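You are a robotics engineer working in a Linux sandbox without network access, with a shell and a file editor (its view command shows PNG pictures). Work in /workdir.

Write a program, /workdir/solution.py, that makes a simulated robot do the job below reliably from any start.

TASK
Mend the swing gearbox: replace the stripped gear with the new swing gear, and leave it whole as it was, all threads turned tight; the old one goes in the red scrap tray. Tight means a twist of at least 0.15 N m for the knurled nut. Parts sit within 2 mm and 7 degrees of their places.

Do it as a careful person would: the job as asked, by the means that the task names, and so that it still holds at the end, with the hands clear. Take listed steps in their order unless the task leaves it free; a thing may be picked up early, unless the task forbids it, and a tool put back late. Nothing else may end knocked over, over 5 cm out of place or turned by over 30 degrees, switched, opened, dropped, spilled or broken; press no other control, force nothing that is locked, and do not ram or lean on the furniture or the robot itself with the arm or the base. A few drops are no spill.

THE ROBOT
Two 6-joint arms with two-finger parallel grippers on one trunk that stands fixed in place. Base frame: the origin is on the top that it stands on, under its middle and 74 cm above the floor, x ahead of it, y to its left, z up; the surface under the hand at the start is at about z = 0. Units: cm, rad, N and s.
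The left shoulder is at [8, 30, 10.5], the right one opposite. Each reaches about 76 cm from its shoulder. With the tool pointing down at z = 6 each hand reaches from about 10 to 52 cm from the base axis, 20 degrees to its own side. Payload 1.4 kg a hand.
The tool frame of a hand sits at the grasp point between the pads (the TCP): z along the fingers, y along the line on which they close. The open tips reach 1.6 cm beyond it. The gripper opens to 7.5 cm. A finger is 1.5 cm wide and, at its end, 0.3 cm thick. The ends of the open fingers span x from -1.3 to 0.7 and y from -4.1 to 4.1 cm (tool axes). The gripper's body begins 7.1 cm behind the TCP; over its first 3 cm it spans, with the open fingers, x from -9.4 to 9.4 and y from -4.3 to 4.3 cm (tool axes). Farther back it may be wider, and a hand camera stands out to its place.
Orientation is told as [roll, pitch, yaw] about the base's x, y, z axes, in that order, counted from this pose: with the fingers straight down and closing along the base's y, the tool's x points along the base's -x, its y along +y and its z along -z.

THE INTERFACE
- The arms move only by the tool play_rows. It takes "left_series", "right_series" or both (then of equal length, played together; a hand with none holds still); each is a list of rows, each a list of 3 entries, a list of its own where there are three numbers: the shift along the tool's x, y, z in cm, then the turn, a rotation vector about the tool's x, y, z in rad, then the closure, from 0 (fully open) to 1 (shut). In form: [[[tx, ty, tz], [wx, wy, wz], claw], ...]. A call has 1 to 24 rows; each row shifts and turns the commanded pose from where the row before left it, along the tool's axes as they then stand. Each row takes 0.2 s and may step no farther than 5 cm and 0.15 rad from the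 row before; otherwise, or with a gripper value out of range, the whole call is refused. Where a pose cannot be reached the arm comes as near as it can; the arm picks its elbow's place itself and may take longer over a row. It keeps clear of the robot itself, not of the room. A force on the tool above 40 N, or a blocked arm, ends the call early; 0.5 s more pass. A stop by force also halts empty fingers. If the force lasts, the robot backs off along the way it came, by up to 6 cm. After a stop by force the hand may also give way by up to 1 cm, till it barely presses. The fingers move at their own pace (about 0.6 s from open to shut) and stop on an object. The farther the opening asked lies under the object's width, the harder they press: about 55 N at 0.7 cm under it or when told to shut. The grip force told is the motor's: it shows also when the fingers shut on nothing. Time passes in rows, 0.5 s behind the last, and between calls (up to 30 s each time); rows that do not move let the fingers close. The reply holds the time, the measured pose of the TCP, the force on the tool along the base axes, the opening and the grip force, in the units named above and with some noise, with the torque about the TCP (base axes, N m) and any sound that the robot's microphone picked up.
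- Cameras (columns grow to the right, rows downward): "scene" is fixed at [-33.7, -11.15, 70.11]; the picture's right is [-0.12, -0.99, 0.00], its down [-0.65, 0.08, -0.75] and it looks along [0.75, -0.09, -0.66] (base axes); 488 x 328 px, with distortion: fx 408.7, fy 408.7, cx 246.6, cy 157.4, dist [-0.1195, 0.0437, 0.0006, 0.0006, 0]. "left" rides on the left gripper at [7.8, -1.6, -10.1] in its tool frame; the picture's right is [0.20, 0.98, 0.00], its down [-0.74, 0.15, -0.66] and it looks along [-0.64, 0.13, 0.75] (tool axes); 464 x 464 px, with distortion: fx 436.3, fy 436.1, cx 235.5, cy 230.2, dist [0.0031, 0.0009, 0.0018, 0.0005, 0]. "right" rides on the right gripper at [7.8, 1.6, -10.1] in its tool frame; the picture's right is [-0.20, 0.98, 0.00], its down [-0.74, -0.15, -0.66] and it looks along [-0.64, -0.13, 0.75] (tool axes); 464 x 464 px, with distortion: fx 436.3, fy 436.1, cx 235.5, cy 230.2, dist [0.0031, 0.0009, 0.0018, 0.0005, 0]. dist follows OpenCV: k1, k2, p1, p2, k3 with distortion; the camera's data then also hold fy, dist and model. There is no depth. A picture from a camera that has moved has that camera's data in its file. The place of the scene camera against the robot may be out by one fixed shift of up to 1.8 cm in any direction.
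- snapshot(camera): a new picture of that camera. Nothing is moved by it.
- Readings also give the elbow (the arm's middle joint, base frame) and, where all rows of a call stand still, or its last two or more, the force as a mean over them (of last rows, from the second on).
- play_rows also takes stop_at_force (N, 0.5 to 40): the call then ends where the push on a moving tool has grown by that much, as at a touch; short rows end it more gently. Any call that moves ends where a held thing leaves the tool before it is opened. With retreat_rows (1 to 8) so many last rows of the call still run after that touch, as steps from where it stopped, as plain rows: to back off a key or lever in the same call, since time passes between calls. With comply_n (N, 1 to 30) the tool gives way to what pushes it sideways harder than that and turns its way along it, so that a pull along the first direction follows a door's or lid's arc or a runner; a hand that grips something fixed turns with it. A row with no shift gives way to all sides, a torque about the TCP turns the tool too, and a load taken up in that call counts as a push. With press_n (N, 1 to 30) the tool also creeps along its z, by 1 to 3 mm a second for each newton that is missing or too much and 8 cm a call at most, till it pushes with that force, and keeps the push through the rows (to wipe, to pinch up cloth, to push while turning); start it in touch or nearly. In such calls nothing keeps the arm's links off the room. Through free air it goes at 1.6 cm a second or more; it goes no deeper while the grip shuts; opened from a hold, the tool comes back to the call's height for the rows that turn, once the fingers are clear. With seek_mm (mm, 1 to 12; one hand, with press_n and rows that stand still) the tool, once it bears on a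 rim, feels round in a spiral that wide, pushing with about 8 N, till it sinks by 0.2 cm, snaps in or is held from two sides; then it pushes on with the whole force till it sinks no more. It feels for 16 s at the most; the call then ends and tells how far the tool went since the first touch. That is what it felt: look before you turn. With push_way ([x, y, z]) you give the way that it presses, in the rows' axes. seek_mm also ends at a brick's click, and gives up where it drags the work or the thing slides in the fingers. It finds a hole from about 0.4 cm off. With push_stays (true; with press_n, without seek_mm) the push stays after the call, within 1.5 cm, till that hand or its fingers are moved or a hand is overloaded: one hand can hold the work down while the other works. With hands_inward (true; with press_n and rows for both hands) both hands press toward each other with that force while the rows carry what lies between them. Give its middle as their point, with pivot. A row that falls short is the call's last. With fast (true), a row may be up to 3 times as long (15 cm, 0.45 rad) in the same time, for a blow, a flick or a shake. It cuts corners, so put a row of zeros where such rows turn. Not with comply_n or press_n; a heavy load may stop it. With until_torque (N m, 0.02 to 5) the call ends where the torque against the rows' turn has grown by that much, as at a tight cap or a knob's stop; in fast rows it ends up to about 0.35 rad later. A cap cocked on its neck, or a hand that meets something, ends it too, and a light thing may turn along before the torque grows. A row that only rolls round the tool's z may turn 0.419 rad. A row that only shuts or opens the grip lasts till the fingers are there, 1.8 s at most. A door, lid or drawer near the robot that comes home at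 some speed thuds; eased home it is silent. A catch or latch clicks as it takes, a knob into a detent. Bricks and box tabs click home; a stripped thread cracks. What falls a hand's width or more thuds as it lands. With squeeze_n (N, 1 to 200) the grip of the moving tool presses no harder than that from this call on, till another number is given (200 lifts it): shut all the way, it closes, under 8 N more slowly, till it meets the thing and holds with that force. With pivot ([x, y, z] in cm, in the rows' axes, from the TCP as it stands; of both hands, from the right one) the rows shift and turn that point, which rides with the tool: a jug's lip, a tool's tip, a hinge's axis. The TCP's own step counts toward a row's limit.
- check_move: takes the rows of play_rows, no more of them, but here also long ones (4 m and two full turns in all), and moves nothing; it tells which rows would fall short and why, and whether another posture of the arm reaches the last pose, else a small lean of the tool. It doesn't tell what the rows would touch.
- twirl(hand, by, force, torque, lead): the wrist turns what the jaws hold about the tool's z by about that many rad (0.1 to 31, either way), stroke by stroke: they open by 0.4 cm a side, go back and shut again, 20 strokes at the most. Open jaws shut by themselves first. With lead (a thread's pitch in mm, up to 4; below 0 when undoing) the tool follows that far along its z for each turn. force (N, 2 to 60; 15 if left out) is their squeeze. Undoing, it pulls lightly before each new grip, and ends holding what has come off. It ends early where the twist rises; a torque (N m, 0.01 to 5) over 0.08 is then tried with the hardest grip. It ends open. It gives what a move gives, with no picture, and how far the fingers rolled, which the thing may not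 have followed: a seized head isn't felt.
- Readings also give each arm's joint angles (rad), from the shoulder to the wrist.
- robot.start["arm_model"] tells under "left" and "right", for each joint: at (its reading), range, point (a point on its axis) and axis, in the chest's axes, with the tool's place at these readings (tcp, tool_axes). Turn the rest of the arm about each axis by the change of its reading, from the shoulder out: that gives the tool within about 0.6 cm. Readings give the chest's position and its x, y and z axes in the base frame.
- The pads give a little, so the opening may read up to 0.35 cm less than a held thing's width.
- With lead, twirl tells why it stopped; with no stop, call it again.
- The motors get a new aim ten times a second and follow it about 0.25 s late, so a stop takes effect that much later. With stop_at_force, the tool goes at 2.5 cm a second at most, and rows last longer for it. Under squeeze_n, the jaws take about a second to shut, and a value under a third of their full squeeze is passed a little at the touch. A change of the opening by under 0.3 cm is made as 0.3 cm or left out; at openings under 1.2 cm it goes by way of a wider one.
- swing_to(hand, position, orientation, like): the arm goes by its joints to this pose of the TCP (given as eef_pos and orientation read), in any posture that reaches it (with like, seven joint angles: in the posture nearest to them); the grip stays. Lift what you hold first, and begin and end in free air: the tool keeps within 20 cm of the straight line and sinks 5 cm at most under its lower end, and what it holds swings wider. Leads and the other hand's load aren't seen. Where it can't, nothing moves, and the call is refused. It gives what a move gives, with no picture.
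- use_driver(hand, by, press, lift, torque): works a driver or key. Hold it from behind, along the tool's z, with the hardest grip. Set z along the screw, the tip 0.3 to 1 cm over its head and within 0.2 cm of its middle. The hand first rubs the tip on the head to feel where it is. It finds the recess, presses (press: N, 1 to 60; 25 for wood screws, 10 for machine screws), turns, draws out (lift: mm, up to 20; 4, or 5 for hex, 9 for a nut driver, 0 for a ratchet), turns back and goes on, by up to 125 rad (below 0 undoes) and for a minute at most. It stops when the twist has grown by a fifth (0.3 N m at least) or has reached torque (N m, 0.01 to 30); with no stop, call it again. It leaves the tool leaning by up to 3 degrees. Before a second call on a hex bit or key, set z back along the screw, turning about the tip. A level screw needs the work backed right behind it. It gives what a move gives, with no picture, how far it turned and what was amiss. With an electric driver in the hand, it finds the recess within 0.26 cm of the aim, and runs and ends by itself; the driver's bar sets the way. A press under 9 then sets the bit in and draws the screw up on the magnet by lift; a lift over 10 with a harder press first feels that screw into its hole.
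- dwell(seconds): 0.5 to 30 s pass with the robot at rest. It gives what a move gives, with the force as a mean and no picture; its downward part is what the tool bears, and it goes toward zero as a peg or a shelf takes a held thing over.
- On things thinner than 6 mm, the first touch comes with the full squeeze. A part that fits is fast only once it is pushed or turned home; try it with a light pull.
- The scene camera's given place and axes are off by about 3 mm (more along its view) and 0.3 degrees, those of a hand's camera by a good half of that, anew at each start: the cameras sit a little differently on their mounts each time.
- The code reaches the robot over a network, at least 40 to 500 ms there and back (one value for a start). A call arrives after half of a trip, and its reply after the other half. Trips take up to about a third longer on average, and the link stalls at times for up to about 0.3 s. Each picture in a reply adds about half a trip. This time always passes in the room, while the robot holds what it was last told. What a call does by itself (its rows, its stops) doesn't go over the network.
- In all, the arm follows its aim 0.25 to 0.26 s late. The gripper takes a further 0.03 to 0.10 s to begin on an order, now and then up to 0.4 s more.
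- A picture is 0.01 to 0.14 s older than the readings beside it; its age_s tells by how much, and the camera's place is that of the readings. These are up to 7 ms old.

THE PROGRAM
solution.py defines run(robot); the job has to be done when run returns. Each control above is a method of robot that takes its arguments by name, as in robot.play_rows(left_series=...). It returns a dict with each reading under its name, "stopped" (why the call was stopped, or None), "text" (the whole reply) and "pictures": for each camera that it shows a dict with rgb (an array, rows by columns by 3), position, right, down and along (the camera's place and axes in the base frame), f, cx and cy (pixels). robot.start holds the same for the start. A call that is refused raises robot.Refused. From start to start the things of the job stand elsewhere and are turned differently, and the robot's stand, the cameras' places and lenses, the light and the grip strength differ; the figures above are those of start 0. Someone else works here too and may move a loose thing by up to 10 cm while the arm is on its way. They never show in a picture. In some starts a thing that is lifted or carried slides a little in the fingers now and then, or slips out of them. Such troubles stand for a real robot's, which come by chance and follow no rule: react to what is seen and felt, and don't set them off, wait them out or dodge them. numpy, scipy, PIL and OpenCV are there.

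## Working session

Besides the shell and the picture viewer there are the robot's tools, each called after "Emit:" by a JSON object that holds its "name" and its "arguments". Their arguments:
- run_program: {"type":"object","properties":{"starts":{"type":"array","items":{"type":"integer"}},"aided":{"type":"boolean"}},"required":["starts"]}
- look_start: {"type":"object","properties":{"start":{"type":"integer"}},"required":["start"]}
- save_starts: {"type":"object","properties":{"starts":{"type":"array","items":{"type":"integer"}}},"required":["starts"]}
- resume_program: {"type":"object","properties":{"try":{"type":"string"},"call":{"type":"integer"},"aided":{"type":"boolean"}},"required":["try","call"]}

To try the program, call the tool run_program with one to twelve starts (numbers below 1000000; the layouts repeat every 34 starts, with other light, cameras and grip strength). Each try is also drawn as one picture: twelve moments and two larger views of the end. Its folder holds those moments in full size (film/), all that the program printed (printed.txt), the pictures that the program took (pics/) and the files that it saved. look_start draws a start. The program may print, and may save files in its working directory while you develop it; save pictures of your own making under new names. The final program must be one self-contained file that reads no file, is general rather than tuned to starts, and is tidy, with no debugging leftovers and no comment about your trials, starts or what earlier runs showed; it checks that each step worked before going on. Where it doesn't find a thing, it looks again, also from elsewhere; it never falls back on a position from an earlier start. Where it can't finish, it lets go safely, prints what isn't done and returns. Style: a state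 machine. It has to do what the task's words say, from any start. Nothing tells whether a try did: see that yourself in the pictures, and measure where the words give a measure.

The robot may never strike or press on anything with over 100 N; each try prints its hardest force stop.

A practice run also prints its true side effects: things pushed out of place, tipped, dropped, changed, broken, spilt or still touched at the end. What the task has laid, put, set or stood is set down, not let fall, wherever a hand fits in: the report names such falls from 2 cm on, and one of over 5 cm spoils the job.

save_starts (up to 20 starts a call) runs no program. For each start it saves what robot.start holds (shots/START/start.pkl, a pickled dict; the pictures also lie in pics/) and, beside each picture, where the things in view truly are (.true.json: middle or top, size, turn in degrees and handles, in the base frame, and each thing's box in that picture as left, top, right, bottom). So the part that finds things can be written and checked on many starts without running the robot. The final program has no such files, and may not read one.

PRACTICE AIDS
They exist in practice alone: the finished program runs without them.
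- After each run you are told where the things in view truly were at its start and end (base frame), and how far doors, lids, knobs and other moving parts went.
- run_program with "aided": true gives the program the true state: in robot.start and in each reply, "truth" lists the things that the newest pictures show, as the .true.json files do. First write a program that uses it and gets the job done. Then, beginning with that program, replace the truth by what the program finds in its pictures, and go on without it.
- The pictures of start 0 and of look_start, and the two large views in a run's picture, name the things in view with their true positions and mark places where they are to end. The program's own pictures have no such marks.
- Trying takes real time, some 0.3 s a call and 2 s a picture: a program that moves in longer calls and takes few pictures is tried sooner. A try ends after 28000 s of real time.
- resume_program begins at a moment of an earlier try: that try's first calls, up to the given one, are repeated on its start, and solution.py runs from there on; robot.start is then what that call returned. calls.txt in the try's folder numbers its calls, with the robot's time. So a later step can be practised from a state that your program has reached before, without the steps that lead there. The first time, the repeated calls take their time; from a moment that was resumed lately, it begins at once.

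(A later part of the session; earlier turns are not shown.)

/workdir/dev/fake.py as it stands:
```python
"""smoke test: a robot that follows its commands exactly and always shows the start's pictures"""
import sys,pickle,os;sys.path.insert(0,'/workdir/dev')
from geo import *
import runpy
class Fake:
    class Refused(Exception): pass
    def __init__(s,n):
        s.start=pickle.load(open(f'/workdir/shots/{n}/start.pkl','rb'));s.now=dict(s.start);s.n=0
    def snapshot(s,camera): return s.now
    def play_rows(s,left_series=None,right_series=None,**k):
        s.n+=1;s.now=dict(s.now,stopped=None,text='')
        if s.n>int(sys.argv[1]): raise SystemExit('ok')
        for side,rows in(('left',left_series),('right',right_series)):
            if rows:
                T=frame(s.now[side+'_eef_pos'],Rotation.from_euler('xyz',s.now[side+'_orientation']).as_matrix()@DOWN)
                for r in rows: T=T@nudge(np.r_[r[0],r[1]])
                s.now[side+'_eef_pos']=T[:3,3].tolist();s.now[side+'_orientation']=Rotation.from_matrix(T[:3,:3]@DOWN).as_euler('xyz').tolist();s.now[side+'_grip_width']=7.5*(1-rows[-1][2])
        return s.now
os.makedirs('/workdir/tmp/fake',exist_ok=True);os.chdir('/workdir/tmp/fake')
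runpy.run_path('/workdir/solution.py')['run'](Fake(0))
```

```bash
cd /workdir && cat dev/arm.py dev/dbg.py dev/build.py dev/main.py
```

```text
from models import *

# ---------------------------------------------------------------- the arms

JOINTS = [0, 1, 3, 4, 5, 6]   # the third of the seven joints that are told does not move
FULL_OPEN = 7.5
NEAREST = 13.0                # how near its own foot a hand may travel
LEAST_BEND = 0.78             # of the elbow: an arm that is stretched farther shakes
SPARE = 0.06                  # rad that a planned pose leaves to the joints' ends


class Trouble(Exception):
    """A step has not worked."""


class Chain:
    """An arm's kinematics, from the model that comes with the start."""

    def __init__(self, start, side):
        model = start["arm_model"][side]
        chest = frame(start["chest position"], np.array(start["chest axes"]).T)
        self.home = np.array(model["at"])[JOINTS]
        self.limits = np.array(model["range"])[JOINTS]
        self.limits[2, 0] = LEAST_BEND
        self.points = apply(chest, np.array(model["point"])[JOINTS])
        self.axes = np.array(model["axis"])[JOINTS] @ chest[:3, :3].T
        self.axes /= np.linalg.norm(self.axes, axis=1)[:, None]
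        self.tool = chest @ frame(model["tcp"], Rotation.from_matrix(np.array(model["tool_axes"]).T).as_matrix())
        self.foot = self.points[0, :2]

    def links(self, angles):
        """The tool's pose, and a point on each joint's axis and that axis."""
        pose, points, axes = np.eye(4), [], []
        turns = Rotation.from_rotvec(self.axes * (angles - self.home)[:, None]).as_matrix()
        for point, axis, turn in zip(self.points, self.axes, turns):
            points.append(apply(pose, point))
            axes.append(pose[:3, :3] @ axis)
            pose = pose @ frame(point - turn @ point, turn)
        return pose @ self.tool, np.array(points), np.array(axes)

    def pose(self, angles):
        return self.links(angles)[0]

    def bearing(self, place):
        return float(np.arctan2(place[1] - self.foot[1], place[0] - self.foot[0]))

    def range(self, place):
        return norm(place[:2] - self.foot)

    def angles(self, pose):
        """The joint angles for a pose, whatever their ranges; None where it is too far."""
        guess, bearing = self.home.copy(), self.bearing(pose[:3, 3])
        guess[0] = bearing * self.axes[0, 2]
        guess[5] = wrap(heading(pose @ frame(axes=DOWN)) - bearing) * self.axes[5, 2]
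        for _ in range(30):
            now, points, axes = self.links(guess)
            miss = np.r_[pose[:3, 3] - now[:3, 3], 20 * rotvec(pose[:3, :3] @ now[:3, :3].T)]
            if abs(miss).max() < 1e-3:
                return guess
            slopes = np.vstack([np.cross(axes, now[:3, 3] - points).T, 20 * axes.T])
            step = slopes.T @ np.linalg.solve(slopes @ slopes.T + 0.3 * np.eye(6), miss)
            guess = guess + step * min(1.0, 0.5 / abs(step).max())
        return None


class Arm:
    """One arm. Its poses are true ones: the readings plus their errors, as far as these are learnt."""

    def __init__(self, robot, side, start):
        self.robot, self.side = robot, side
        self.chain = Chain(start, side)
        # The six joints' errors, the height's error, and the gearbox's x, y and turn.
        self.errors = np.zeros(10)
        self.spread = np.diag(np.square([0.02, 0.02, 0.02, 0.04, 0.04, 0.06, 0.4, 0, 0, 0]))
        self.read(start)
        self.command = self.told
        self.claw = 0.0
        picture = Picture(start["pictures"][side])
        self.mount = self.told_mount = inv(self.told) @ picture.told
        self.mount_share = 0.0
        self.learn_mount(picture)

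    def read(self, reply):
        self.reply = reply
        axes = Rotation.from_euler("xyz", reply[self.side + "_orientation"]).as_matrix() @ DOWN
        self.told = frame(reply[self.side + "_eef_pos"], axes)
        self.width = reply[self.side + "_grip_width"]

    # What is learnt

    def learn_mount(self, picture):
        """Finds how the camera sits on the hand from where it shows the open fingers."""
        expected = inv(self.told_mount)
        tool, share = picture.fit(finger_edges(self.width), expected, expected, [0.15] * 3 + [0.0025] * 3,
                                  (14, 10, 8, 6, 4, 3, 2))
        if share > max(self.mount_share, 0.4):
            self.mount, self.mount_share = inv(tool), share

    def learn_errors(self, seen, moved):
        """A Kalman step on a sighting of the gearbox, which stands level on the table."""
        angles = self.chain.angles(self.told)

        def miss(errors):
            sighting = shift(z=errors[6]) @ self.chain.pose(angles + errors[:6]) @ self.mount @ seen
            return gap(shift(*errors[7:9]) @ spin(errors[9]), sighting)

        if moved:
            sighting = self.pose @ self.mount @ seen
            self.errors[7:] = *sighting[:2, 3], heading(sighting)
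            self.spread[7:] = self.spread[:, 7:] = 0
            self.spread[7:, 7:] = np.diag([9.0, 9.0, 0.1])
        self.spread += np.diag(np.square([0.0005] * 6 + [0.02] * 3 + [0.001]))
        before, noise = self.errors.copy(), np.diag(np.square([0.08] * 3 + [0.005] * 3))
        for _ in range(3):
            now = miss(self.errors)
            slopes = np.array([miss(self.errors + 1e-5 * axis) - now for axis in np.eye(10)]).T / 1e-5
            gain = self.spread @ slopes.T @ np.linalg.inv(slopes @ self.spread @ slopes.T + noise)
            self.errors = before - gain @ (now + slopes @ (before - self.errors))
        self.spread -= gain @ slopes @ self.spread

    def true(self, told):
        angles = self.chain.angles(told)
        return told if angles is None else shift(z=self.errors[6]) @ self.chain.pose(angles + self.errors[:6])

    def angles(self, pose):
        angles = self.chain.angles(shift(z=-self.errors[6]) @ pose)
        return None if angles is None else angles - self.errors[:6]

    def asked(self, pose):
        """The command for a true pose."""
        angles = self.angles(pose)
        return pose if angles is None else self.chain.pose(angles)

    @property
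    def pose(self):
        return self.true(self.told)

    @property
    def slack(self):
        """A distance between the hand and its command that friction alone does not account for."""
        return 0.32 + 0.0075 * self.chain.range(self.told[:3, 3])

    # Planning

    def reaches(self, pose, rise=0.0):
        """Whether the arm reaches the pose, and also that much above it."""
        angles, (low, high) = self.angles(pose), self.chain.limits.T
        if angles is None or (angles < low + SPARE).any() or (angles > high - SPARE).any():
            return False
        return not rise or self.reaches(shift(z=rise) @ pose)

    def facing(self, place, roll=0.0, lean=0.0, sway=0.0):
        """A tool pose: rolled against its bearing, the fingers leaning away from the arm's foot and to the side."""
        axes = rot((sway, -lean, 0)) @ rot((0, 0, roll)) @ DOWN
        return shift(*place) @ spin(self.chain.bearing(place)) @ frame(axes=axes)

    def stance(self, pose):
        """The roll, lean and sway of a tool pose."""
        axes = rot((0, 0, -self.chain.bearing(pose[:3, 3]))) @ pose[:3, :3] @ DOWN
        swing = np.cross(UP, axes[:, 2]) / np.sinc(tilt(pose) / np.pi)
        return heading(frame(axes=rot(-swing) @ axes)), -swing[1], swing[0]

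    def reachable(self, place, roll=0.0, lean=0.0, sway=0.0):
        """The pose at this place that leans no more than the arm needs to get there, or None."""
        poses = (self.facing(place, roll, more, sway) for more in np.arange(lean, 0.9, 0.04))
        return next(filter(self.reaches, poses), None)

    def above(self, pose, height):
        """The pose raised to a height, leaning as far as that takes."""
        return self.reachable(np.r_[pose[:2, 3], max(height, pose[2, 3])], *self.stance(pose))

    def lookout(self, inward):
        """A pose near the arm's foot that overlooks the table at this angle toward the robot's middle."""
        bearing = -inward if self.side == "left" else inward
        return self.facing(np.r_[self.chain.foot + 14 * np.array([np.cos(bearing), np.sin(bearing)]), 15.5], 0, 0.12)

    def viewpoint(self, target, height, roll=0.0, row=-0.22):
        """A pose at this height from which the camera shows the target clear of the fingers, or None."""
        way = self.chain.bearing(target) + roll
        for back in np.arange(0.0, 22, 1.5):
            place = np.r_[target[:2] - back * np.array([np.cos(way), np.sin(way)]), height]
            pose = self.reachable(place, wrap(way - self.chain.bearing(place)))
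            if pose is not None:
                seen = apply(inv(pose @ self.mount), target)
                if seen[1] > row * seen[2] or self.chain.range(place) < NEAREST - 2:
                    return pose
        return None

    def line(self, start, goal, step):
        """Commands along the straight way between two."""
        way = gap(start, goal)
        count = int(max(1, np.ceil(norm(way[:3]) / step), np.ceil(norm(way[3:]) / 0.14)))
        return [start @ nudge(way * (k + 1) / count) for k in range(count)]

    # Moving

    def play(self, commands, may_stop=False, **options):
        """Plays one row for each command. Returns why it was stopped, if it may stop."""
        for first in range(0, len(commands), 24):
            rows = []
            for command in commands[first:first + 24]:
                step = gap(self.command, command)
                rows.append([step[:3].tolist(), step[3:].tolist(), self.claw])
                self.command = command
            self.read(self.robot.play_rows(**{self.side + "_series": rows}, **options))
            dbg(self, len(rows), options)
            short = re.search(r"out of reach.*?row (\d+)", self.reply["text"])
            stopped = self.reply["stopped"] or (short and "out of reach")
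            if stopped:
                self.command = self.told if self.reply["stopped"] else commands[first + int(short[1]) - 1]
                if may_stop:
                    return stopped
                raise Trouble(f"the {self.side} arm was stopped: {stopped}")
        return None

    def sync(self):
        """Corrects the record of the command: in free air no joint rests farther from it than friction allows."""
        now, asked = self.chain.angles(self.told), self.chain.angles(self.command)
        if now is not None and asked is not None:
            dbg_sync(self, now, asked)
            self.command = self.chain.pose(now + np.clip(asked - now, -0.009, 0.009))

    def escape(self, height):
        """Takes back whatever push is left in the command, and climbs to a height by the readings alone."""
        eased = shift(z=max(0.0, self.command[2, 3] - self.told[2, 3])) @ self.told
        self.play(self.line(self.command, eased, 0.5), may_stop=True)
        for _ in range(12):
            self.command = self.told
            goal = self.above(self.pose, self.pose[2, 3] + 1.2)
            if goal is None or self.move(goal, 0.6, may_stop=True) or self.pose[2, 3] > height:
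                break
        self.command = self.told

    def move(self, goal, step=1.5, **options):
        return self.play(self.line(self.command, self.asked(goal), step), **options)

    def rise(self, by, step=1.0):
        """Moves straight up. Returns how far the hand has followed."""
        start = self.told[2, 3]
        self.move(shift(z=by + start - self.command[2, 3]) @ self.true(self.command), step)
        return self.told[2, 3] - start

    def travel(self, goal, height=0.0):
        """Goes up to a height, across at that height, and down to the goal."""
        if goal is None:
            raise Trouble(f"the {self.side} arm does not reach far enough")
        self.sync()
        start = self.true(self.command)
        ends = [start[:3, 3], goal[:3, 3]]
        corners = [ends[0]] + [np.r_[end[:2], max(end[2], height)] for end in ends] + [ends[1]]
        stances = np.repeat([self.stance(start), self.stance(goal)], 2, axis=0)
        nearest = min(NEAREST, *map(self.chain.range, ends))
        commands = [self.command]
        for leg in range(3):
            way, turn = corners[leg + 1] - corners[leg], stances[leg + 1] - stances[leg]
            count = int(np.ceil(max(norm(way) / 2.4, norm(turn) / 0.12) - 0.1))
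            for share in np.arange(1, count + 1) / max(count, 1):
                place = corners[leg] + share * way
                place[:2] += (place[:2] - self.chain.foot) * max(0.0, nearest / self.chain.range(place) - 1)
                pose = self.reachable(place, *(stances[leg] + share * turn))
                if pose is not None:
                    commands += self.line(commands[-1], self.asked(pose), 3.0)
        self.play(commands[1:] + self.line(commands[-1], self.asked(goal), 3.0))

    def settle(self, goal, within=0.05, tries=6):
        """Goes to a pose in free air and works off what the joints' friction leaves."""
        aim = self.asked(goal)
        for attempt in range(tries):
            miss = gap(self.told, aim)
            if norm(miss[:3]) < within and norm(miss[3:]) < within / 5:
                break
            trim = gap(aim, self.command @ nudge(0.8 * miss)) * (attempt > 0 or norm(miss[:3]) < 0.5)
            trim /= max(1.0, norm(trim[:3]) / self.slack, norm(trim[3:]) / 0.04)
            self.play(self.line(self.command, aim @ nudge(trim), 1.0))
        if norm(gap(self.told, aim)[:3]) > self.slack:
            raise Trouble(f"the {self.side} hand is held up")

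    def lower(self, goal, step=0.3):
        """Feels its way straight down to a pose, keeping to that line. True if something bears it."""
        aim, aside = self.asked(goal), np.zeros(2)
        while True:
            height = self.told[2, 3]
            left = height - aim[2, 3]
            if left < 0.05:
                return False
            line = self.asked(shift(z=left) @ goal)
            trim = np.clip(aside + 0.6 * (line[:2, 3] - self.told[:2, 3]), -0.35, 0.35) - aside
            drop = min(step, left + 0.05)
            aside += trim
            way = self.asked(shift(z=left - drop) @ goal)[:3, 3] - line[:3, 3] + np.r_[trim, 0]
            self.play([shift(*way / 2) @ self.command, shift(*way) @ self.command])
            stalled = height - self.told[2, 3] < 0.3 * drop
            if self.told[2, 3] - self.command[2, 3] > self.slack + (0.0 if stalled else 0.5):
                return True

    def wiggle(self, middle):
        """Circles and rocks a little about a point while the push stays."""
        start, commands = self.command, []
        for k in range(1, 25):
            size, angle = np.sin(k * np.pi / 24), k * np.pi / 4
            swing = size * np.array([0.5 * np.cos(angle), 0.5 * np.sin(angle), -0.2, 0.03 * np.sin(0.6 * angle),
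                                     0.03 * np.cos(0.6 * angle), 0.04 * np.sin(1.4 * angle)])
            commands.append(shift(*middle) @ nudge(swing) @ shift(*-middle) @ start)
        self.play(commands)

    def turn(self, axis, angle, step, rise=0.0, **options):
        """Turns the hand about the upright through a point, anticlockwise seen from above."""
        start, count = self.true(self.command), int(np.ceil(abs(angle) / step))
        poses = [shift(*axis + UP * rise * share) @ spin(angle * share) @ shift(*-axis) @ start
                 for share in np.arange(1, count + 1) / max(count, 1)]
        return self.play([self.asked(pose) for pose in takewhile(self.reaches, poses)], may_stop=True,
                         fast=step > 0.14, **options)

    def open(self, width):
        self.claw = float(np.clip(1 - width / FULL_OPEN, 0, 1))
        self.play([self.command])

    def shut(self, force):
        self.claw = 1.0
        self.play([self.command], squeeze_n=force)

    def look(self):
        data = self.robot.snapshot(camera=self.side)["pictures"][self.side]
        picture = Picture(data)
        if self.width > FULL_OPEN - 0.1 and self.mount_share < 0.8:
            self.learn_mount(picture)
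        picture.pose = self.pose @ self.mount
        picture.screens = [planes @ self.mount for planes in finger_bodies(self.width)]
        dbg_pic(self, data, picture)
        return picture
import pickle,numpy as np,builtins,cv2,os
from geo import *
np.set_printoptions(precision=2,suppress=True,linewidth=220)
LOG=[];N=[0];F=[None];JOB=[None];STATES=[]
def dbg_log(*a):
    if F[0] is None: F[0]=open('log.txt','w')
    print(*a,file=F[0],flush=True)
def dbg(a,n,opt):
    N[0]+=1;r=a.reply
    extra=[l for l in r['text'].split('\n') if not l.startswith(('left_','right_','chest','time','left joints','right joints'))]
    dbg_log(f"    .{N[0]} {a.side[0]}{n} {opt or ''} t={r['time']} p={a.told[:3,3]} s={np.round(np.degrees(a.stance(a.told)))} e={a.told[:3,3]-a.command[:3,3]} F={np.round(r[a.side+'_force'])} Mz={r[a.side+'_moment'][2]} w={a.width} g={r[a.side+'_grasp_force']}",r['stopped'] or '',*extra)
def dbg_pic(a,data,p):
    N[0]+=1;p.n=N[0];ok,png=cv2.imencode('.png',data['rgb'])
    p.rec=dict(data={k:v for k,v in data.items() if k!='rgb'},png=png,T=a.told.copy(),w=a.width,h=a.side,mount=a.mount.copy(),pose=p.pose.copy(),n=N[0],errors=a.errors.copy(),fits=[],state=STATES[-1][1] if STATES else '',truth=TRUTH[0]);LOG.append(p.rec)
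def dbg_sync(a,now,asked):
    if abs(asked-now).max()>0.012: dbg_log('sync',(1000*(asked-now)).round())
def dbg_note(p,**k): p.__dict__.update(k)
def dbg_box(b,p,seen,change,moved):
    p.rec['fits'].append(('box',seen,[(q.name,q.at,q.pose) for q in b.parts]));p.rec['pose']=p.pose.copy()
    dbg_log(f"  #{p.n} box {getattr(p,'box',0):.2f}/{getattr(p,'count',0)} d={change[:3]} {np.degrees(change[3:]).round(1)} z={b.box[2,3]:.2f} tilt={np.degrees(tilt(b.box)):.1f}",'MOVED' if moved else '')
def dbg_part(b,p,part,seen,share,pose):
    if seen is not None: p.rec['fits'].append((part.name,seen,share))
    dbg_log(f"  #{p.n} {part.name} {part.at.split()[-1]} {share:.2f}",*([] if pose is None else [pose[:3,3],np.degrees(pose[:2,2]).round(1),'%.0f'%np.degrees(heading(pose))]))
def dbg_state(j,state):
    JOB[0]=j;name=state.__name__+(' '+j.part.name if j.steps else '')
    dbg_log(f"== {name} (call {N[0]}, t={j.arm.reply['time'] if j.arm else 0})")
    snap=dict(parts=[(p.at,p.pose) for p in j.parts],steps=len(j.steps),side=j.arm and j.arm.side,arms=[{k:getattr(a,k) for k in('errors','spread','command','claw','mount','told_mount','mount_share','chain')} for a in j.arms],
              rest={k:v for k,v in j.__dict__.items() if k not in('survey','robot','arms','arm','nuts','cover','wheel','old_gear','new_gear','parts','steps')})
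    STATES.append((N[0],name,pickle.dumps(snap)))
def dbg_lost(j):
    dbg_log('LOST');j.arm.look();j.robot.snapshot(camera='scene');N[0]+=1
def dbg_plan(j):
    pal=np.array([[0,0,0],[90,140,190],[0,0,255],[255,0,0],[200,200,200]],np.uint8);cv2.imwrite('plan.png',cv2.resize(pal[j.plan.colours][::-1,::-1],None,fx=4,fy=4,interpolation=0))
def save(): pickle.dump(LOG,open('log.pkl','wb'));pickle.dump(STATES,open('states.pkl','wb'))
for k,v in list(globals().items()):
    if k.startswith('dbg'): setattr(builtins,k,v)
def restore(robot,run,call=None,name=None,nth=0):
    """a Job as it was at the last state begun at or before dbg call number `call`"""
    import job,glob
    d=glob.glob(f'/workdir/runs/{run}*')[0];S=pickle.load(open(d+'/states.pkl','rb'))
    n,nm,blob=[s for s in S if s[0]<=call][-1] if name is None else [s for s in S if s[1]==name and (call is None or s[0]==call)][nth]
    snap=pickle.loads(blob);now=robot.start
    robot_start=pickle.load(open('/workdir/shots/0/start.pkl','rb'))
    class R: start=robot_start
    j=job.Job(R);j.robot=robot;j.__dict__.update(snap['rest'])
    for p,(at,pose) in zip(j.parts,snap['parts']): p.at,p.pose=at,pose
    j.steps=j.steps[len(j.steps)-snap['steps']:]
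    for a,s in zip(j.arms,snap['arms']):
        a.__dict__.update(s);a.robot=robot
        if now is not None: a.read(now)
        if a.side==snap['side']: j.arm=a
    N[0]=n
    return j,getattr(j,nm.split()[0])

def go(j,state):
    """runs the state machine from a state on"""
    survey=j.survey
    def first(): del j.survey;return state
    j.survey=first
    try: j.run()
    finally: save()

TRUTH=[None]
class Spy:
    """passes the calls on and keeps the newest truth for the log"""
    def __init__(s,r): s.r=r
    def __getattr__(s,k): return getattr(s.r,k)
    def snapshot(s,**k):
        r=s.r.snapshot(**k);TRUTH[0]=r.get('truth');return r
"""python3 dev/build.py [dev]  -> solution.py (clean single file, or with 'dev' the same file with its logging hooks)"""
import ast,sys,re
dev=len(sys.argv)>1 and sys.argv[1]=='dev'
out=[]
for m in 'geo vis models arm parts bench job'.split():
    src=open(f'/workdir/dev/{m}.py').read();lines=src.split('\n');drop=set()
    for n in ast.walk(ast.parse(src)):
        if isinstance(n,ast.ImportFrom) and n.names[0].name=='*': drop|=set(range(n.lineno-1,n.end_lineno))
        if not dev and isinstance(n,ast.Expr) and isinstance(n.value,ast.Call) and getattr(n.value.func,'id','').startswith('dbg'): drop|=set(range(n.lineno-1,n.end_lineno))
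    out.append('\n'.join(l for i,l in enumerate(lines) if i not in drop).strip('\n'))
text='\n\n\n'.join(out)+'\n'
if dev:
    text=open('/workdir/dev/main.py').read()
else:
    assert 'dbg' not in text
    for i,l in enumerate(text.split('\n')):
        if len(l)>120: print('long',i+1,len(l),l.strip()[:60])
compile(text,'solution.py','exec')
open('/workdir/solution.py','w').write(text);print(len(text.split('\n')),'lines')
import sys;sys.path.insert(0,'/workdir/dev')
import dbg,job
def run(robot):
    try: job.run(dbg.Spy(robot))
    finally: dbg.save()
```

```bash
cd /workdir && cat dev/geo.py dev/vis.py dev/models.py
```

```text
"""Mends the swing gearbox.

One arm does the work. It finds the gearbox, its parts and the trays by fitting their edges to the
hand camera's pictures, and learns its own joints' errors from the gearbox. A state machine then takes
off the nuts, the cover and the worm wheel, scraps the stripped gear, puts the new one in and builds the
gearbox up again. Lengths are in cm, angles in rad.
"""

import re
from dataclasses import dataclass
from itertools import takewhile

import cv2
import numpy as np
from scipy.spatial import ConvexHull
from scipy.spatial.transform import Rotation

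# ---------------------------------------------------------------- geometry

DOWN = np.diag([-1.0, 1.0, -1.0])   # the tool's axes with the fingers straight down
UP = np.array([0.0, 0.0, 1.0])


def rot(vector):
    return Rotation.from_rotvec(np.array(vector, float)).as_matrix()


def rotvec(matrix):
    return Rotation.from_matrix(matrix).as_rotvec()


def frame(place=(0, 0, 0), axes=np.eye(3)):
    pose = np.eye(4)
    pose[:3, :3], pose[:3, 3] = axes, place
    return pose


def shift(x=0.0, y=0.0, z=0.0):
    return frame((x, y, z))


def spin(angle):
    return frame(axes=rot((0, 0, angle)))


def nudge(step):
    """The pose change made of a shift step[:3] and a turn step[3:]."""
    return frame(step[:3], rot(step[3:]))


def inv(pose):
    return frame(-pose[:3, :3].T @ pose[:3, 3], pose[:3, :3].T)


def gap(a, b):
    """Shift and turn from pose a to pose b, in a's axes."""
    change = inv(a) @ b
    return np.r_[change[:3, 3], rotvec(change[:3, :3])]


def apply(pose, points):
    return np.asarray(points, float) @ pose[:3, :3].T + pose[:3, 3]


def norm(vector):
    return float(np.linalg.norm(vector))


def wrap(angle):
    return (angle + np.pi) % (2 * np.pi) - np.pi


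def heading(pose):
    return float(np.arctan2(pose[1, 0], pose[0, 0]))


def upright(pose):
    return shift(*pose[:3, 3]) @ spin(heading(pose))


def tilt(pose):
    return float(np.arccos(np.clip(abs(pose[2, 2]), 0, 1)))

from geo import *

# ---------------------------------------------------------------- shapes and pictures

NEAR, FAR = 1, -1
UNSEEN, WOOD, RED, BLUE, OTHER = range(5)


def outline(x, y, z, half_x, half_y, radius, count):
    """Points and tangents, anticlockwise round a level rectangle with round corners."""
    angles = np.concatenate([np.linspace(k, k + 1, 13) for k in range(4)]) * np.pi / 2
    signs = np.repeat([[1, 1], [-1, 1], [-1, -1], [1, -1]], 13, axis=0)
    path = signs * [half_x - radius, half_y - radius] + radius * np.c_[np.cos(angles), np.sin(angles)]
    path = np.vstack([path, path[:1]]) + [x, y]
    run = np.r_[0, np.cumsum(np.linalg.norm(np.diff(path, axis=0), axis=1))]

    def at(where):
        return np.c_[[np.interp(where % run[-1], run, path[:, k]) for k in (0, 1)]].T

    where = (np.arange(count) + 0.5) / count * run[-1]
    way = at(where + 0.05) - at(where - 0.05)
    way /= np.linalg.norm(way, axis=1)[:, None]
    return np.c_[at(where), np.full(count, z)], np.c_[way, np.zeros(count)]


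def hull(points):
    """The planes that bound a convex body."""
    return np.unique(ConvexHull(points).equations.round(5), axis=0)


def hidden(points, eye, bodies, slack):
    """Which points lie behind or inside one of the convex bodies, these shrunk by slack."""
    result = np.zeros(len(points), bool)
    for planes in bodies:
        near = points @ planes[:, :3].T + planes[:, 3] + slack
        far = planes[:, :3] @ eye + planes[:, 3] + slack
        cross = near / np.where(abs(near - far) < 1e-9, 1e-9, near - far)
        enter = np.where(near > 0, np.where(far > 0, 2, cross), 0).max(axis=1)
        leave = np.where((near <= 0) & (far > 0), cross, 1).min(axis=1)
        result |= enter < leave
    return result


def clearance(points, bodies):
    """How near the points come to the convex bodies; below 0 where one is inside."""
    return min(float((points @ planes[:, :3].T + planes[:, 3]).max(axis=1).min()) for planes in bodies)


def grid(middle, half, step):
    """Level places within a radius of a point."""
    x, y = np.meshgrid(*[np.arange(-half, half + step / 2, step)] * 2)
    return (np.c_[x.ravel(), y.ravel(), np.zeros(x.size)] + middle)[np.hypot(x, y).ravel() <= half]


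def scatter(doubt, count):
    """Pose changes within a doubt; the first is none."""
    steps = np.random.default_rng(0).normal(size=(count, 6)) * 0.6 * np.asarray(doubt)
    return steps * (np.arange(count) > 0)[:, None]


class Shape:
    """A thing as its edges and the convex bodies that can hide them.

    An edge's shade is 1 where the thing is lighter than what lies beside it, -1 where it is
    darker and 0 where that depends on the light. A rim's side is NEAR or FAR where only that half
    of it counts which is turned toward, or away from, the eye.
    """

    def __init__(self, *shapes):
        self.edges = [edge for shape in shapes for edge in shape.edges]
        self.flanks = [flank for shape in shapes for flank in shape.flanks]
        self.bodies = [body for shape in shapes for body in shape.bodies]

    def rim(self, x, y, z, half_x, half_y, radius, count, shade=0, side=0, where=None, pose=np.eye(4)):
        points, ways = outline(x, y, z, half_x, half_y, radius, count)
        keep = where(points) if where else slice(None)
        self.edges.append((apply(pose, points[keep]), ways[keep] @ pose[:3, :3].T, shade, side * pose[:3, 2]))
        return self

    def ring(self, x, y, z, radius, count, shade=0, side=0, where=None, pose=np.eye(4)):
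        return self.rim(x, y, z, radius, radius, radius, count, shade, side, where, pose)

    def line(self, start, end, count, shade=0):
        way = np.subtract(end, start)
        points = start + np.outer((np.arange(count) + 0.5) / count, way)
        self.edges.append((points, np.tile(way / norm(way), (count, 1)), shade, np.zeros(3)))
        return self

    def teeth(self, z, count, radius):
        """The top outline of a ring of teeth of module 1 mm: each tooth's flanks and tip."""
        points, ways = [], []
        for middle in (np.arange(count) + 0.37) * 2 * np.pi / count:
            for place, way in (((radius, -0.078, z), (0.94, 0.34, 0)), ((radius + 0.1, 0, z), (0, 1, 0)),
                               ((radius, 0.078, z), (-0.94, 0.34, 0))):
                points.append(apply(spin(middle), place))
                ways.append(apply(spin(middle), way))
        self.edges.append((np.array(points), np.array(ways), 0, np.zeros(3)))
        return self

    def flank(self, x, y, low, high, radius, count, shade=0, pose=np.eye(4)):
        """The two lines where the sight grazes a cylinder."""
        self.flanks.append((pose @ shift(x, y), low, high, radius, count, shade))
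        return self

    def block(self, x, y, low, high, half_x, half_y, radius, pose=np.eye(4)):
        angles = np.concatenate([np.linspace(k, k + 1, 5) for k in range(4)]) * np.pi / 2
        signs = np.repeat([[1, 1], [-1, 1], [-1, -1], [1, -1]], 5, axis=0)
        plan = signs * [half_x - radius, half_y - radius] + radius * np.c_[np.cos(angles), np.sin(angles)]
        corners = [(x + u, y + v, z) for u, v in plan for z in (low, high)]
        self.bodies.append(hull(apply(pose, corners)))
        return self

    def drum(self, x, y, low, high, radius, pose=np.eye(4)):
        return self.block(x, y, low, high, radius, radius, radius, pose)

    def placed(self, pose, edges=True):
        moved = Shape()
        moved.bodies = [planes @ inv(pose) for planes in self.bodies]
        if edges:
            moved.edges = [(apply(pose, points), ways @ pose[:3, :3].T, shade, pose[:3, :3] @ side)
                           for points, ways, shade, side in self.edges]
            moved.flanks = [(pose @ flank[0],) + flank[1:] for flank in self.flanks]
        return moved

    def seen_from(self, eye):
        """Points, tangents and shades of all edges, and which of them count from this eye."""
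        edges = [(points, ways, shade, (np.cross(ways, side) * (eye - points)).sum(axis=1) >= 0)
                 for points, ways, shade, side in self.edges]
        for pose, low, high, radius, count, shade in self.flanks:
            x, y, _ = apply(inv(pose), eye)
            spread = np.arccos(min(1.0, radius / max(np.hypot(x, y), 1e-6)))
            heights = low + (high - low) * (np.arange(count) + 0.5) / count
            for side in (1, -1):
                angle = np.arctan2(y, x) + side * spread
                points = [(radius * np.cos(angle), radius * np.sin(angle), z) for z in heights]
                edges.append((apply(pose, points), np.tile(side * pose[:3, 2], (count, 1)), shade,
                              np.ones(count, bool)))
        return (np.vstack([e[0] for e in edges]), np.vstack([e[1] for e in edges]),
                np.concatenate([np.full(len(e[0]), e[2]) for e in edges]), np.concatenate([e[3] for e in edges]))


class Picture:
    """One picture with its lens. Points and poses are given in the camera's frame."""

    def __init__(self, data):
        self.rgb = cv2.GaussianBlur(np.asarray(data["rgb"], np.float32)[..., :3], (0, 0), 0.6)
        self.focal = np.array([data["f"], data.get("fy", data["f"])])
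        self.centre = np.array([data["cx"], data["cy"]])
        self.lens = np.array(data.get("dist", np.zeros(5)), float)
        axes = np.array([data["right"], data["down"], data["along"]], float).T
        self.told = frame(data["position"], Rotation.from_matrix(axes).as_matrix())
        self.size = np.array(self.rgb.shape[1::-1])
        self.pose = self.told   # where the camera is in the room, as far as known
        self.screens = []       # bodies that stand in the view, such as the fingers

    def pixels(self, points):
        depth = np.maximum(points[..., 2], 0.1)
        x, y = np.clip(points[..., 0] / depth, -1.2, 1.2), np.clip(points[..., 1] / depth, -1.2, 1.2)
        k1, k2, p1, p2, k3 = self.lens
        rr = x * x + y * y
        grow = 1 + rr * (k1 + rr * (k2 + rr * k3))
        u = x * grow + 2 * p1 * x * y + p2 * (rr + 2 * x * x)
        v = y * grow + p1 * (rr + 2 * y * y) + 2 * p2 * x * y
        return np.stack([u, v], axis=-1) * self.focal + self.centre

    def within(self, pixels, border=0):
        return ((pixels >= border) & (pixels <= self.size - 1 - border)).all(axis=-1)

    def sample(self, pixels, image=None):
        """The image's values at an n by m array of pixel places."""
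        grid = pixels.astype(np.float32)
        return cv2.remap(self.rgb if image is None else image, grid[..., 0], grid[..., 1],
                         cv2.INTER_LINEAR, borderMode=cv2.BORDER_REPLICATE)

    def normals(self, points, ways):
        """Pixels of edge points, the edges' normals toward the thing, and how squarely they show."""
        pixels = self.pixels(points)
        along = self.pixels(points + 0.01 * ways) - pixels
        length = np.linalg.norm(along, axis=1) + 1e-9
        inward = np.c_[along[:, 1], -along[:, 0]] / length[:, None]
        return pixels, inward, length * points[:, 2] / (0.01 * self.focal[0])

    def in_view(self, shape, pose, screens=()):
        """The shape's edge points that show at this pose: points, tangents, shades, and a mask."""
        eye = inv(pose)[:3, 3]
        points, ways, shades, keep = shape.seen_from(eye)
        seen = apply(pose, points)
        pixels, _, square = self.normals(seen, ways @ pose[:3, :3].T)
        keep &= self.within(pixels, 4) & (square > 0.25) & (seen[:, 2] > 2)
        keep &= ~hidden(points, eye, shape.bodies, 0.03)
        keep &= ~hidden(seen, np.zeros(3), self.screens + list(screens), -0.08)
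        return points[keep], ways[keep], shades[keep], keep

    def contrast(self, pixels, inward, shades, reach):
        """The edge strength across each edge point, at half pixels from -reach to reach; raised in the dark."""
        steps = np.arange(-reach - 1, reach + 1.1, 0.5)
        across = pixels[:, None] + steps[None, :, None] * inward[:, None]
        along = np.c_[-inward[:, 1], inward[:, 0]][:, None]
        profile = sum(self.sample(across + k * along) for k in (-1.2, 0, 1.2)) / 3
        change = profile[:, 4:] - profile[:, :-4]
        gain = np.maximum(1.0, 150 / (profile.mean(axis=(1, 2)) + 20))
        strength = np.sqrt((change ** 2).mean(axis=2)) * gain[:, None]
        return strength * (change.sum(axis=2) * shades[:, None] >= 0), steps[2:-2]

    def offsets(self, pixels, inward, shades, reach):
        """How far the nearest clear edge lies inward of each point, and how clear it is (0 to 1)."""
        strength, steps = self.contrast(pixels, inward, shades, reach)
        before, here, after = strength[:, :-2], strength[:, 1:-1], strength[:, 2:]
        merit = ((here >= before) & (here > after)) * here / (here + 14)
        best = (merit * np.exp(-0.7 * (steps[1:-1] / reach) ** 2)).argmax(axis=1)
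        pick = np.arange(len(best)), best
        bend = np.minimum(before[pick] - 2 * here[pick] + after[pick], -1e-6)
        fine = np.clip(0.5 * (before[pick] - after[pick]) / bend, -0.5, 0.5)
        return steps[1:-1][best] + 0.5 * fine, np.clip((merit[pick] - 0.15) / 0.45, 0, 1)

    def fit(self, shape, pose, expected, doubt, reaches=(9, 6, 4, 3, 2, 2), screens=()):
        """Moves the pose till the shape's edges lie on the picture's.

        doubt says how far it may stray from the expected pose: cm along, then rad about, that
        pose's own axes. Returns the pose and the share of its edges that were found (0 to 1).
        """
        pull = 1 / np.asarray(doubt, float)
        share = 0.0
        for reach in reaches:
            points, ways, shades, _ = self.in_view(shape, pose, screens)
            if len(points) < 12:
                return pose, 0.0
            pixels, inward, _ = self.normals(apply(pose, points), ways @ pose[:3, :3].T)
            offset, clear = self.offsets(pixels, inward, shades, reach)
            slopes = np.stack([((self.pixels(apply(pose @ nudge(1e-4 * axis), points)) - pixels)
                                * inward).sum(axis=1) / 1e-4 for axis in np.eye(6)], axis=1)
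            stray, step = gap(expected, pose), np.zeros(6)
            for scale in np.geomspace(reach, max(0.5, reach / 6), 6):
                weight = 0.3 * clear / (1 + ((offset - slopes @ step) / scale) ** 2) ** 2
                step = np.linalg.solve(slopes.T @ (slopes * weight[:, None]) + np.diag(pull ** 2),
                                       slopes.T @ (weight * offset) - pull ** 2 * stray)
            pose = pose @ nudge(step)
            share = float(np.mean(clear * np.exp(-0.5 * (offset - slopes @ step) ** 2)))
        return pose, share

    def fit_near(self, shape, expected, doubt, tries, reaches):
        """The best of several fits, begun at and around the expected pose."""
        fits = (self.fit(shape, expected @ nudge(step), expected, doubt, reaches) for step in scatter(doubt, tries))
        return max(fits, key=lambda result: result[1])

    def shows(self, points, screens=()):
        """Which points of the room lie in the picture and behind no screen."""
        seen = apply(inv(self.pose), points)
        shown = self.within(self.pixels(seen), 2) & (seen[:, 2] > 2)
        shown[shown] = ~hidden(seen[shown], np.zeros(3), self.screens + list(screens), -0.3)
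        return shown

    def colours(self, points, screens=()):
        """What is seen at points of the room: UNSEEN, WOOD, RED, BLUE or OTHER."""
        rgb = self.sample(self.pixels(apply(inv(self.pose), points))[:, None])[:, 0]
        red, green, blue = (rgb / (rgb.sum(axis=1, keepdims=True) + 1)).T
        tests = [~self.shows(points, screens), red - green > 0.23, blue - red > 0.16,
                 (red - blue > 0.06) & (green - blue > 0.025) & (red - green < 0.17)]
        return np.select(tests, [UNSEEN, RED, BLUE, WOOD], OTHER)

    def edge_field(self, blur):
        """The way of the picture's edges at one scale, as cosine and sine of twice their normal's angle."""
        soft = cv2.GaussianBlur(np.sqrt(self.rgb), (0, 0), blur) * blur
        down, right = np.gradient(soft, axis=(0, 1))
        field = np.dstack([(right ** 2 - down ** 2).sum(axis=2), (2 * right * down).sum(axis=2)])
        field /= (right ** 2 + down ** 2).sum(axis=2)[..., None] + 0.15
        u, v = np.meshgrid(*[np.arange(4, size, 8) for size in self.size])
        rays = np.c_[(np.c_[u.ravel(), v.ravel()] - self.centre) / self.focal, np.ones(u.size)]
        free = ~hidden(40 * rays, np.zeros(3), self.screens, -0.3).reshape(u.shape)
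        return field * cv2.resize(free.astype(np.float32), tuple(self.size))[..., None]

    def scan(self, shape, places, turns, step, count=6):
        """The likeliest poses in the room for a shape that is at one of the places, in one of the turns."""
        middle, camera = places.mean(axis=0), inv(self.pose)
        field = self.edge_field(max(1.0, 0.5 * step * self.focal[0] / norm(middle - self.pose[:3, 3])))
        merits = []
        for turn in turns:
            eye = apply(inv(shift(*middle) @ turn), self.pose[:3, 3])
            points, ways, _, keep = shape.seen_from(eye)
            keep = np.flatnonzero(keep & ~hidden(points, eye, shape.bodies, 0.03))
            keep = keep[::len(keep) // 70 + 1]
            seen = apply(camera, places)[:, None] + apply(turn, points[keep]) @ camera[:3, :3].T
            pixels = self.pixels(seen.astype(np.float32))
            ahead = self.pixels((seen + 0.1 * ways[keep] @ (camera @ turn)[:3, :3].T).astype(np.float32))
            x, y = np.moveaxis(ahead - pixels, 2, 0)
            edge = self.sample(pixels, field)
            agree = (edge[..., 0] * (y * y - x * x) - edge[..., 1] * 2 * x * y) / (x * x + y * y + 1e-9)
            merits.append((agree * self.within(pixels)).mean(axis=1))
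        merits, found = np.array(merits), []
        for _ in range(count):
            turn, place = np.unravel_index(merits.argmax(), merits.shape)
            found.append(shift(*places[place]) @ turns[turn])
            alike = [norm(gap(turns[turn], other)[3:]) < 0.4 for other in turns]
            merits[np.ix_(alike, np.linalg.norm(places - places[place], axis=1) < 3 * step)] = -1
        return found


class Plan:
    """The table as seen from above, in cells of 1 cm."""

    X, Y = np.meshgrid(np.arange(-10.0, 85), np.arange(-75.0, 76), indexing="ij")
    CELLS = np.c_[X.ravel(), Y.ravel(), np.zeros(X.size)]

    def __init__(self):
        self.colours = np.full(self.X.shape, UNSEEN)
        self.bare = np.zeros(self.X.shape)   # how far the bare wood reaches round each cell

    def draw(self, picture, height=0.0, screens=()):
        seen = picture.colours(self.CELLS + height * UP, screens).reshape(self.X.shape)
        self.colours = np.where(seen == UNSEEN, self.colours, seen)
        self.bare = self.distances([UNSEEN, RED, BLUE, OTHER], 3)
        return self

    def tray(self, colour):
        """The middle of the patch most like a tray of that colour, and how like one it is (up to 1)."""
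        radius = np.hypot(*np.mgrid[-13:14, -13:14])
        inside, beside = np.clip(8 - radius, 0, 4), 1.0 * ((radius > 11) & (radius < 13))
        match, wood = 1.0 * (self.colours == colour), 1.0 * (self.colours == WOOD)
        merit = (cv2.filter2D(match - wood, -1, inside / inside.sum())
                 * np.clip(3 * cv2.filter2D(wood - 3 * match, -1, beside / beside.sum()), 0, 1))
        return self.CELLS[merit.argmax()], float(merit.max())

    def distances(self, colours, least):
        """Each cell's distance from the nearest patch of these colours that is at least so wide."""
        patches = cv2.morphologyEx(np.isin(self.colours, colours).astype(np.uint8), cv2.MORPH_OPEN,
                                   np.ones((least, least), np.uint8))
        return cv2.distanceTransform(1 - patches, cv2.DIST_L2, 5)

    def at(self, values, places):
        return values[tuple(np.clip(np.round(places[..., k] - self.CELLS[0, k]).astype(int), 0, values.shape[k] - 1)
                            for k in (0, 1))]
from vis import *

# ---------------------------------------------------------------- the things' shapes
# A part's frame has its origin under its middle, z up. The gearbox's lies on the table under
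# the cover's middle, with x along the line of the studs and y toward the motor.

FINGER = np.array([(-5.18, 0.18, -4), (-3.53, 0.1, -2), (-2.6, 0.03, -1), (-1.72, -0.03, 0), (-1.01, -0.03, 0.8),
                   (-0.39, -0.03, 1.45), (0.57, 0, 1.53), (0.74, 0.19, 1.4), (0.71, 0.33, 0.9), (0.72, 0.48, 0),
                   (0.67, 0.68, -1), (0.74, 0.97, -2), (0.72, 1.43, -3), (0.74, 1.81, -4)])


def finger_edges(width):
    shape = Shape()
    for side in (1, -1):
        corners = ((FINGER + [0, width / 2, 0]) * [1, side, 1])[::-side]
        for start, end in zip(corners, corners[1:]):
            shape.line(start, end, 6, -1)
    return shape.block(-1.5, 0, -9, -7, 3.5, 6, 0.1)


def hand_points(width):
    """Points on the fingers and round the gripper's body, in the tool's frame."""
    finger = np.vstack([FINGER, (FINGER[1:] + FINGER[:-1]) / 2]) + [0, width / 2, 0]
    body = [(x, y, z) for x in np.linspace(-9.4, 9.4, 11) for y in (-4.3, -2, 0, 2, 4.3)
            for z in (-4.0 if x < -5 else -7.1, -8, -12)]
    return np.vstack([finger, finger * [1, -1, 1], body])


def finger_bodies(width):
    """The fingers and the gripper's body in the tool's frame. A cut is z, x from, x to, thickness."""
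    cuts = [(1.55, -0.4, 0.72, 0.2), (-1.8, -3.4, 0.75, 0.9), (-7.5, -8.0, 0.75, 3.2)]
    bodies = [hull([(x, side * (width / 2 + y), z) for z, low, high, thick in pair for x in (low, high)
                    for y in (0, thick)]) for side in (1, -1) for pair in (cuts[:2], cuts[1:])]
    return bodies + Shape().block(-1.5, 0, -9, -7, 3.7, 6, 0.1).bodies


def stand_shape():
    """The base plate and the motor."""
    shape = Shape().rim(0, 2.8, 0.87, 8.5, 7.5, 0.1, 130, -1, FAR).rim(0, 2.8, 0.39, 8.5, 7.5, 0.1, 130, -1, NEAR)
    axis = shift(-3.6, 0, 4.3) @ frame(axes=rot((-np.pi / 2, 0, 0)))
    return shape.block(0, 2.8, 0, 0.87, 8.5, 7.5, 0.1).drum(0, 0, 3.7, 8.6, 3.3, axis).drum(0, 0, 2, 4, 0.8, axis)


def slot_shape():
    """The motor's cooling slots."""
    shape = Shape()
    for number in range(-4, 5):
        place = shift(-3.6, 0, 4.31) @ frame(axes=rot((0, number * np.pi / 12, 0))) @ shift(z=3.32)
        corners = apply(place, [(0.15, 4.8, 0), (0.15, 7.2, 0), (-0.15, 7.2, 0), (-0.15, 4.8, 0)])
        for k in range(4):
            shape.line(corners[k], corners[(k + 1) % 4], (4, 1)[k % 2], -1)
    return shape


def case_shape():
    return Shape().block(0, 0, 0, 5.4, 4.6, 2.8, 0.9).block(0, 0, 0, 5.4, 6.4, 0.8, 0.8)


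def open_case_shape():
    shape = Shape().rim(0, 0, 5.4, 4.61, 2.81, 0.91, 110, where=lambda points: abs(points[:, 1]) > 1)
    shape.rim(0, 0, 5.4, 6.43, 0.81, 0.81, 90, where=lambda points: abs(points[:, 0]) > 4.8)
    shape.rim(0, 0, 5.4, 4.3, 2.5, 0.6, 110, -1)
    for side in (1, -1):
        shape.block(side * 4.45, 0, 0, 5.4, 0.15, 2.3, 0.01).block(0, side * 2.65, 0, 5.4, 4, 0.15, 0.01)
        shape.block(side * 5.5, 0, 0, 5.4, 0.9, 0.8, 0.7).drum(side * 5.6, 0, 5.4, 7.2, 0.25)
    return shape


def cover_shape():
    def beside_ears(points):
        return abs(points[:, 1]) > 1

    shape = Shape().rim(0, 0, 0.92, 4.61, 2.81, 0.92, 120, 0, FAR, beside_ears)
    shape.rim(0, 0, 0.04, 4.61, 2.81, 0.92, 120, 0, NEAR, beside_ears)
    shape.rim(0, 0, 0.92, 6.43, 0.81, 0.81, 100, 0, FAR, lambda points: abs(points[:, 0]) > 4.8)
    shape.ring(-1.4, 0, 1.31, 0.73, 24, -1).ring(-1.4, 0, 1.31, 1.04, 24).rim(1.65, 0, 2.13, 1.47, 0.18, 0.02, 16)
    shape.block(0, 0, 0, 0.9, 4.6, 2.8, 0.9).block(0, 0, 0, 0.9, 6.4, 0.8, 0.8)
    return shape.block(1.65, 0, 0, 2.05, 1.4, 0.2, 0.01).drum(-1.4, 0, 0, 1.2, 1.0)


def nut_shape():
    shape = Shape().ring(0, 0, 1.4, 1.12, 44).ring(0, 0, 1.4, 0.29, 10).ring(0, 0, 0.53, 1.13, 18, 0, NEAR)
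    return shape.drum(0, 0, 0.55, 1.38, 1.1)


def gear_shape():
    shape = Shape().ring(0, 0, 2.2, 0.7, 24).ring(0, 0, 2.2, 0.325, 12, -1).flank(0, 0, 0.7, 2.1, 0.7, 5)
    return shape.drum(0, 0, 0, 2.15, 0.7).drum(0, 0, 0, 0.55, 2.05)


def wheel_shape():
    shape = Shape().ring(0, 0, 4.98, 0.66, 20, 0, FAR).ring(0, 0, 5.2, 0.45, 12).flank(0, 0, 1.7, 4.9, 0.66, 12)
    return shape.ring(0, 0, 1.6, 0.66, 12, 0, NEAR).drum(0, 0, 0, 4.9, 0.64).drum(0, 0, 0.8, 1.55, 1.55)
```

```bash
cd /workdir && python3 dev/build.py dev && python3 dev/fake.py 12 2>&1 | tail -5; cat dev/sum.py
```

```text
6 lines
ok
"""python3 dev/sum.py NNN : one line of states a run, troubles and odd stops"""
import sys,glob,re
for d in sorted(glob.glob(f'/workdir/runs/{sys.argv[1]}*')):
    try: L=open(d+'/log.txt').read().split('\n')
    except Exception: print(d,'no log');continue
    st=[l for l in L if l.startswith('==')]
    print('##',d.split('/')[-1],st[-1][3:]);cur=''
    for l in L:
        if l.startswith('=='): cur=l[3:]
        if l.startswith(('TROUBLE','LOST','SLID')) or 'MOVED' in l and 'calibrate' not in cur: print('   ',cur,'|',l.strip()[:170])
        elif l.startswith('    .') and re.search(r'g=\S+ +\S',l) and 'until_torque' not in l: print('   ',cur,'|',l.split()[0],re.sub(r'.*g=\S+ +','',l)[:170])
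```

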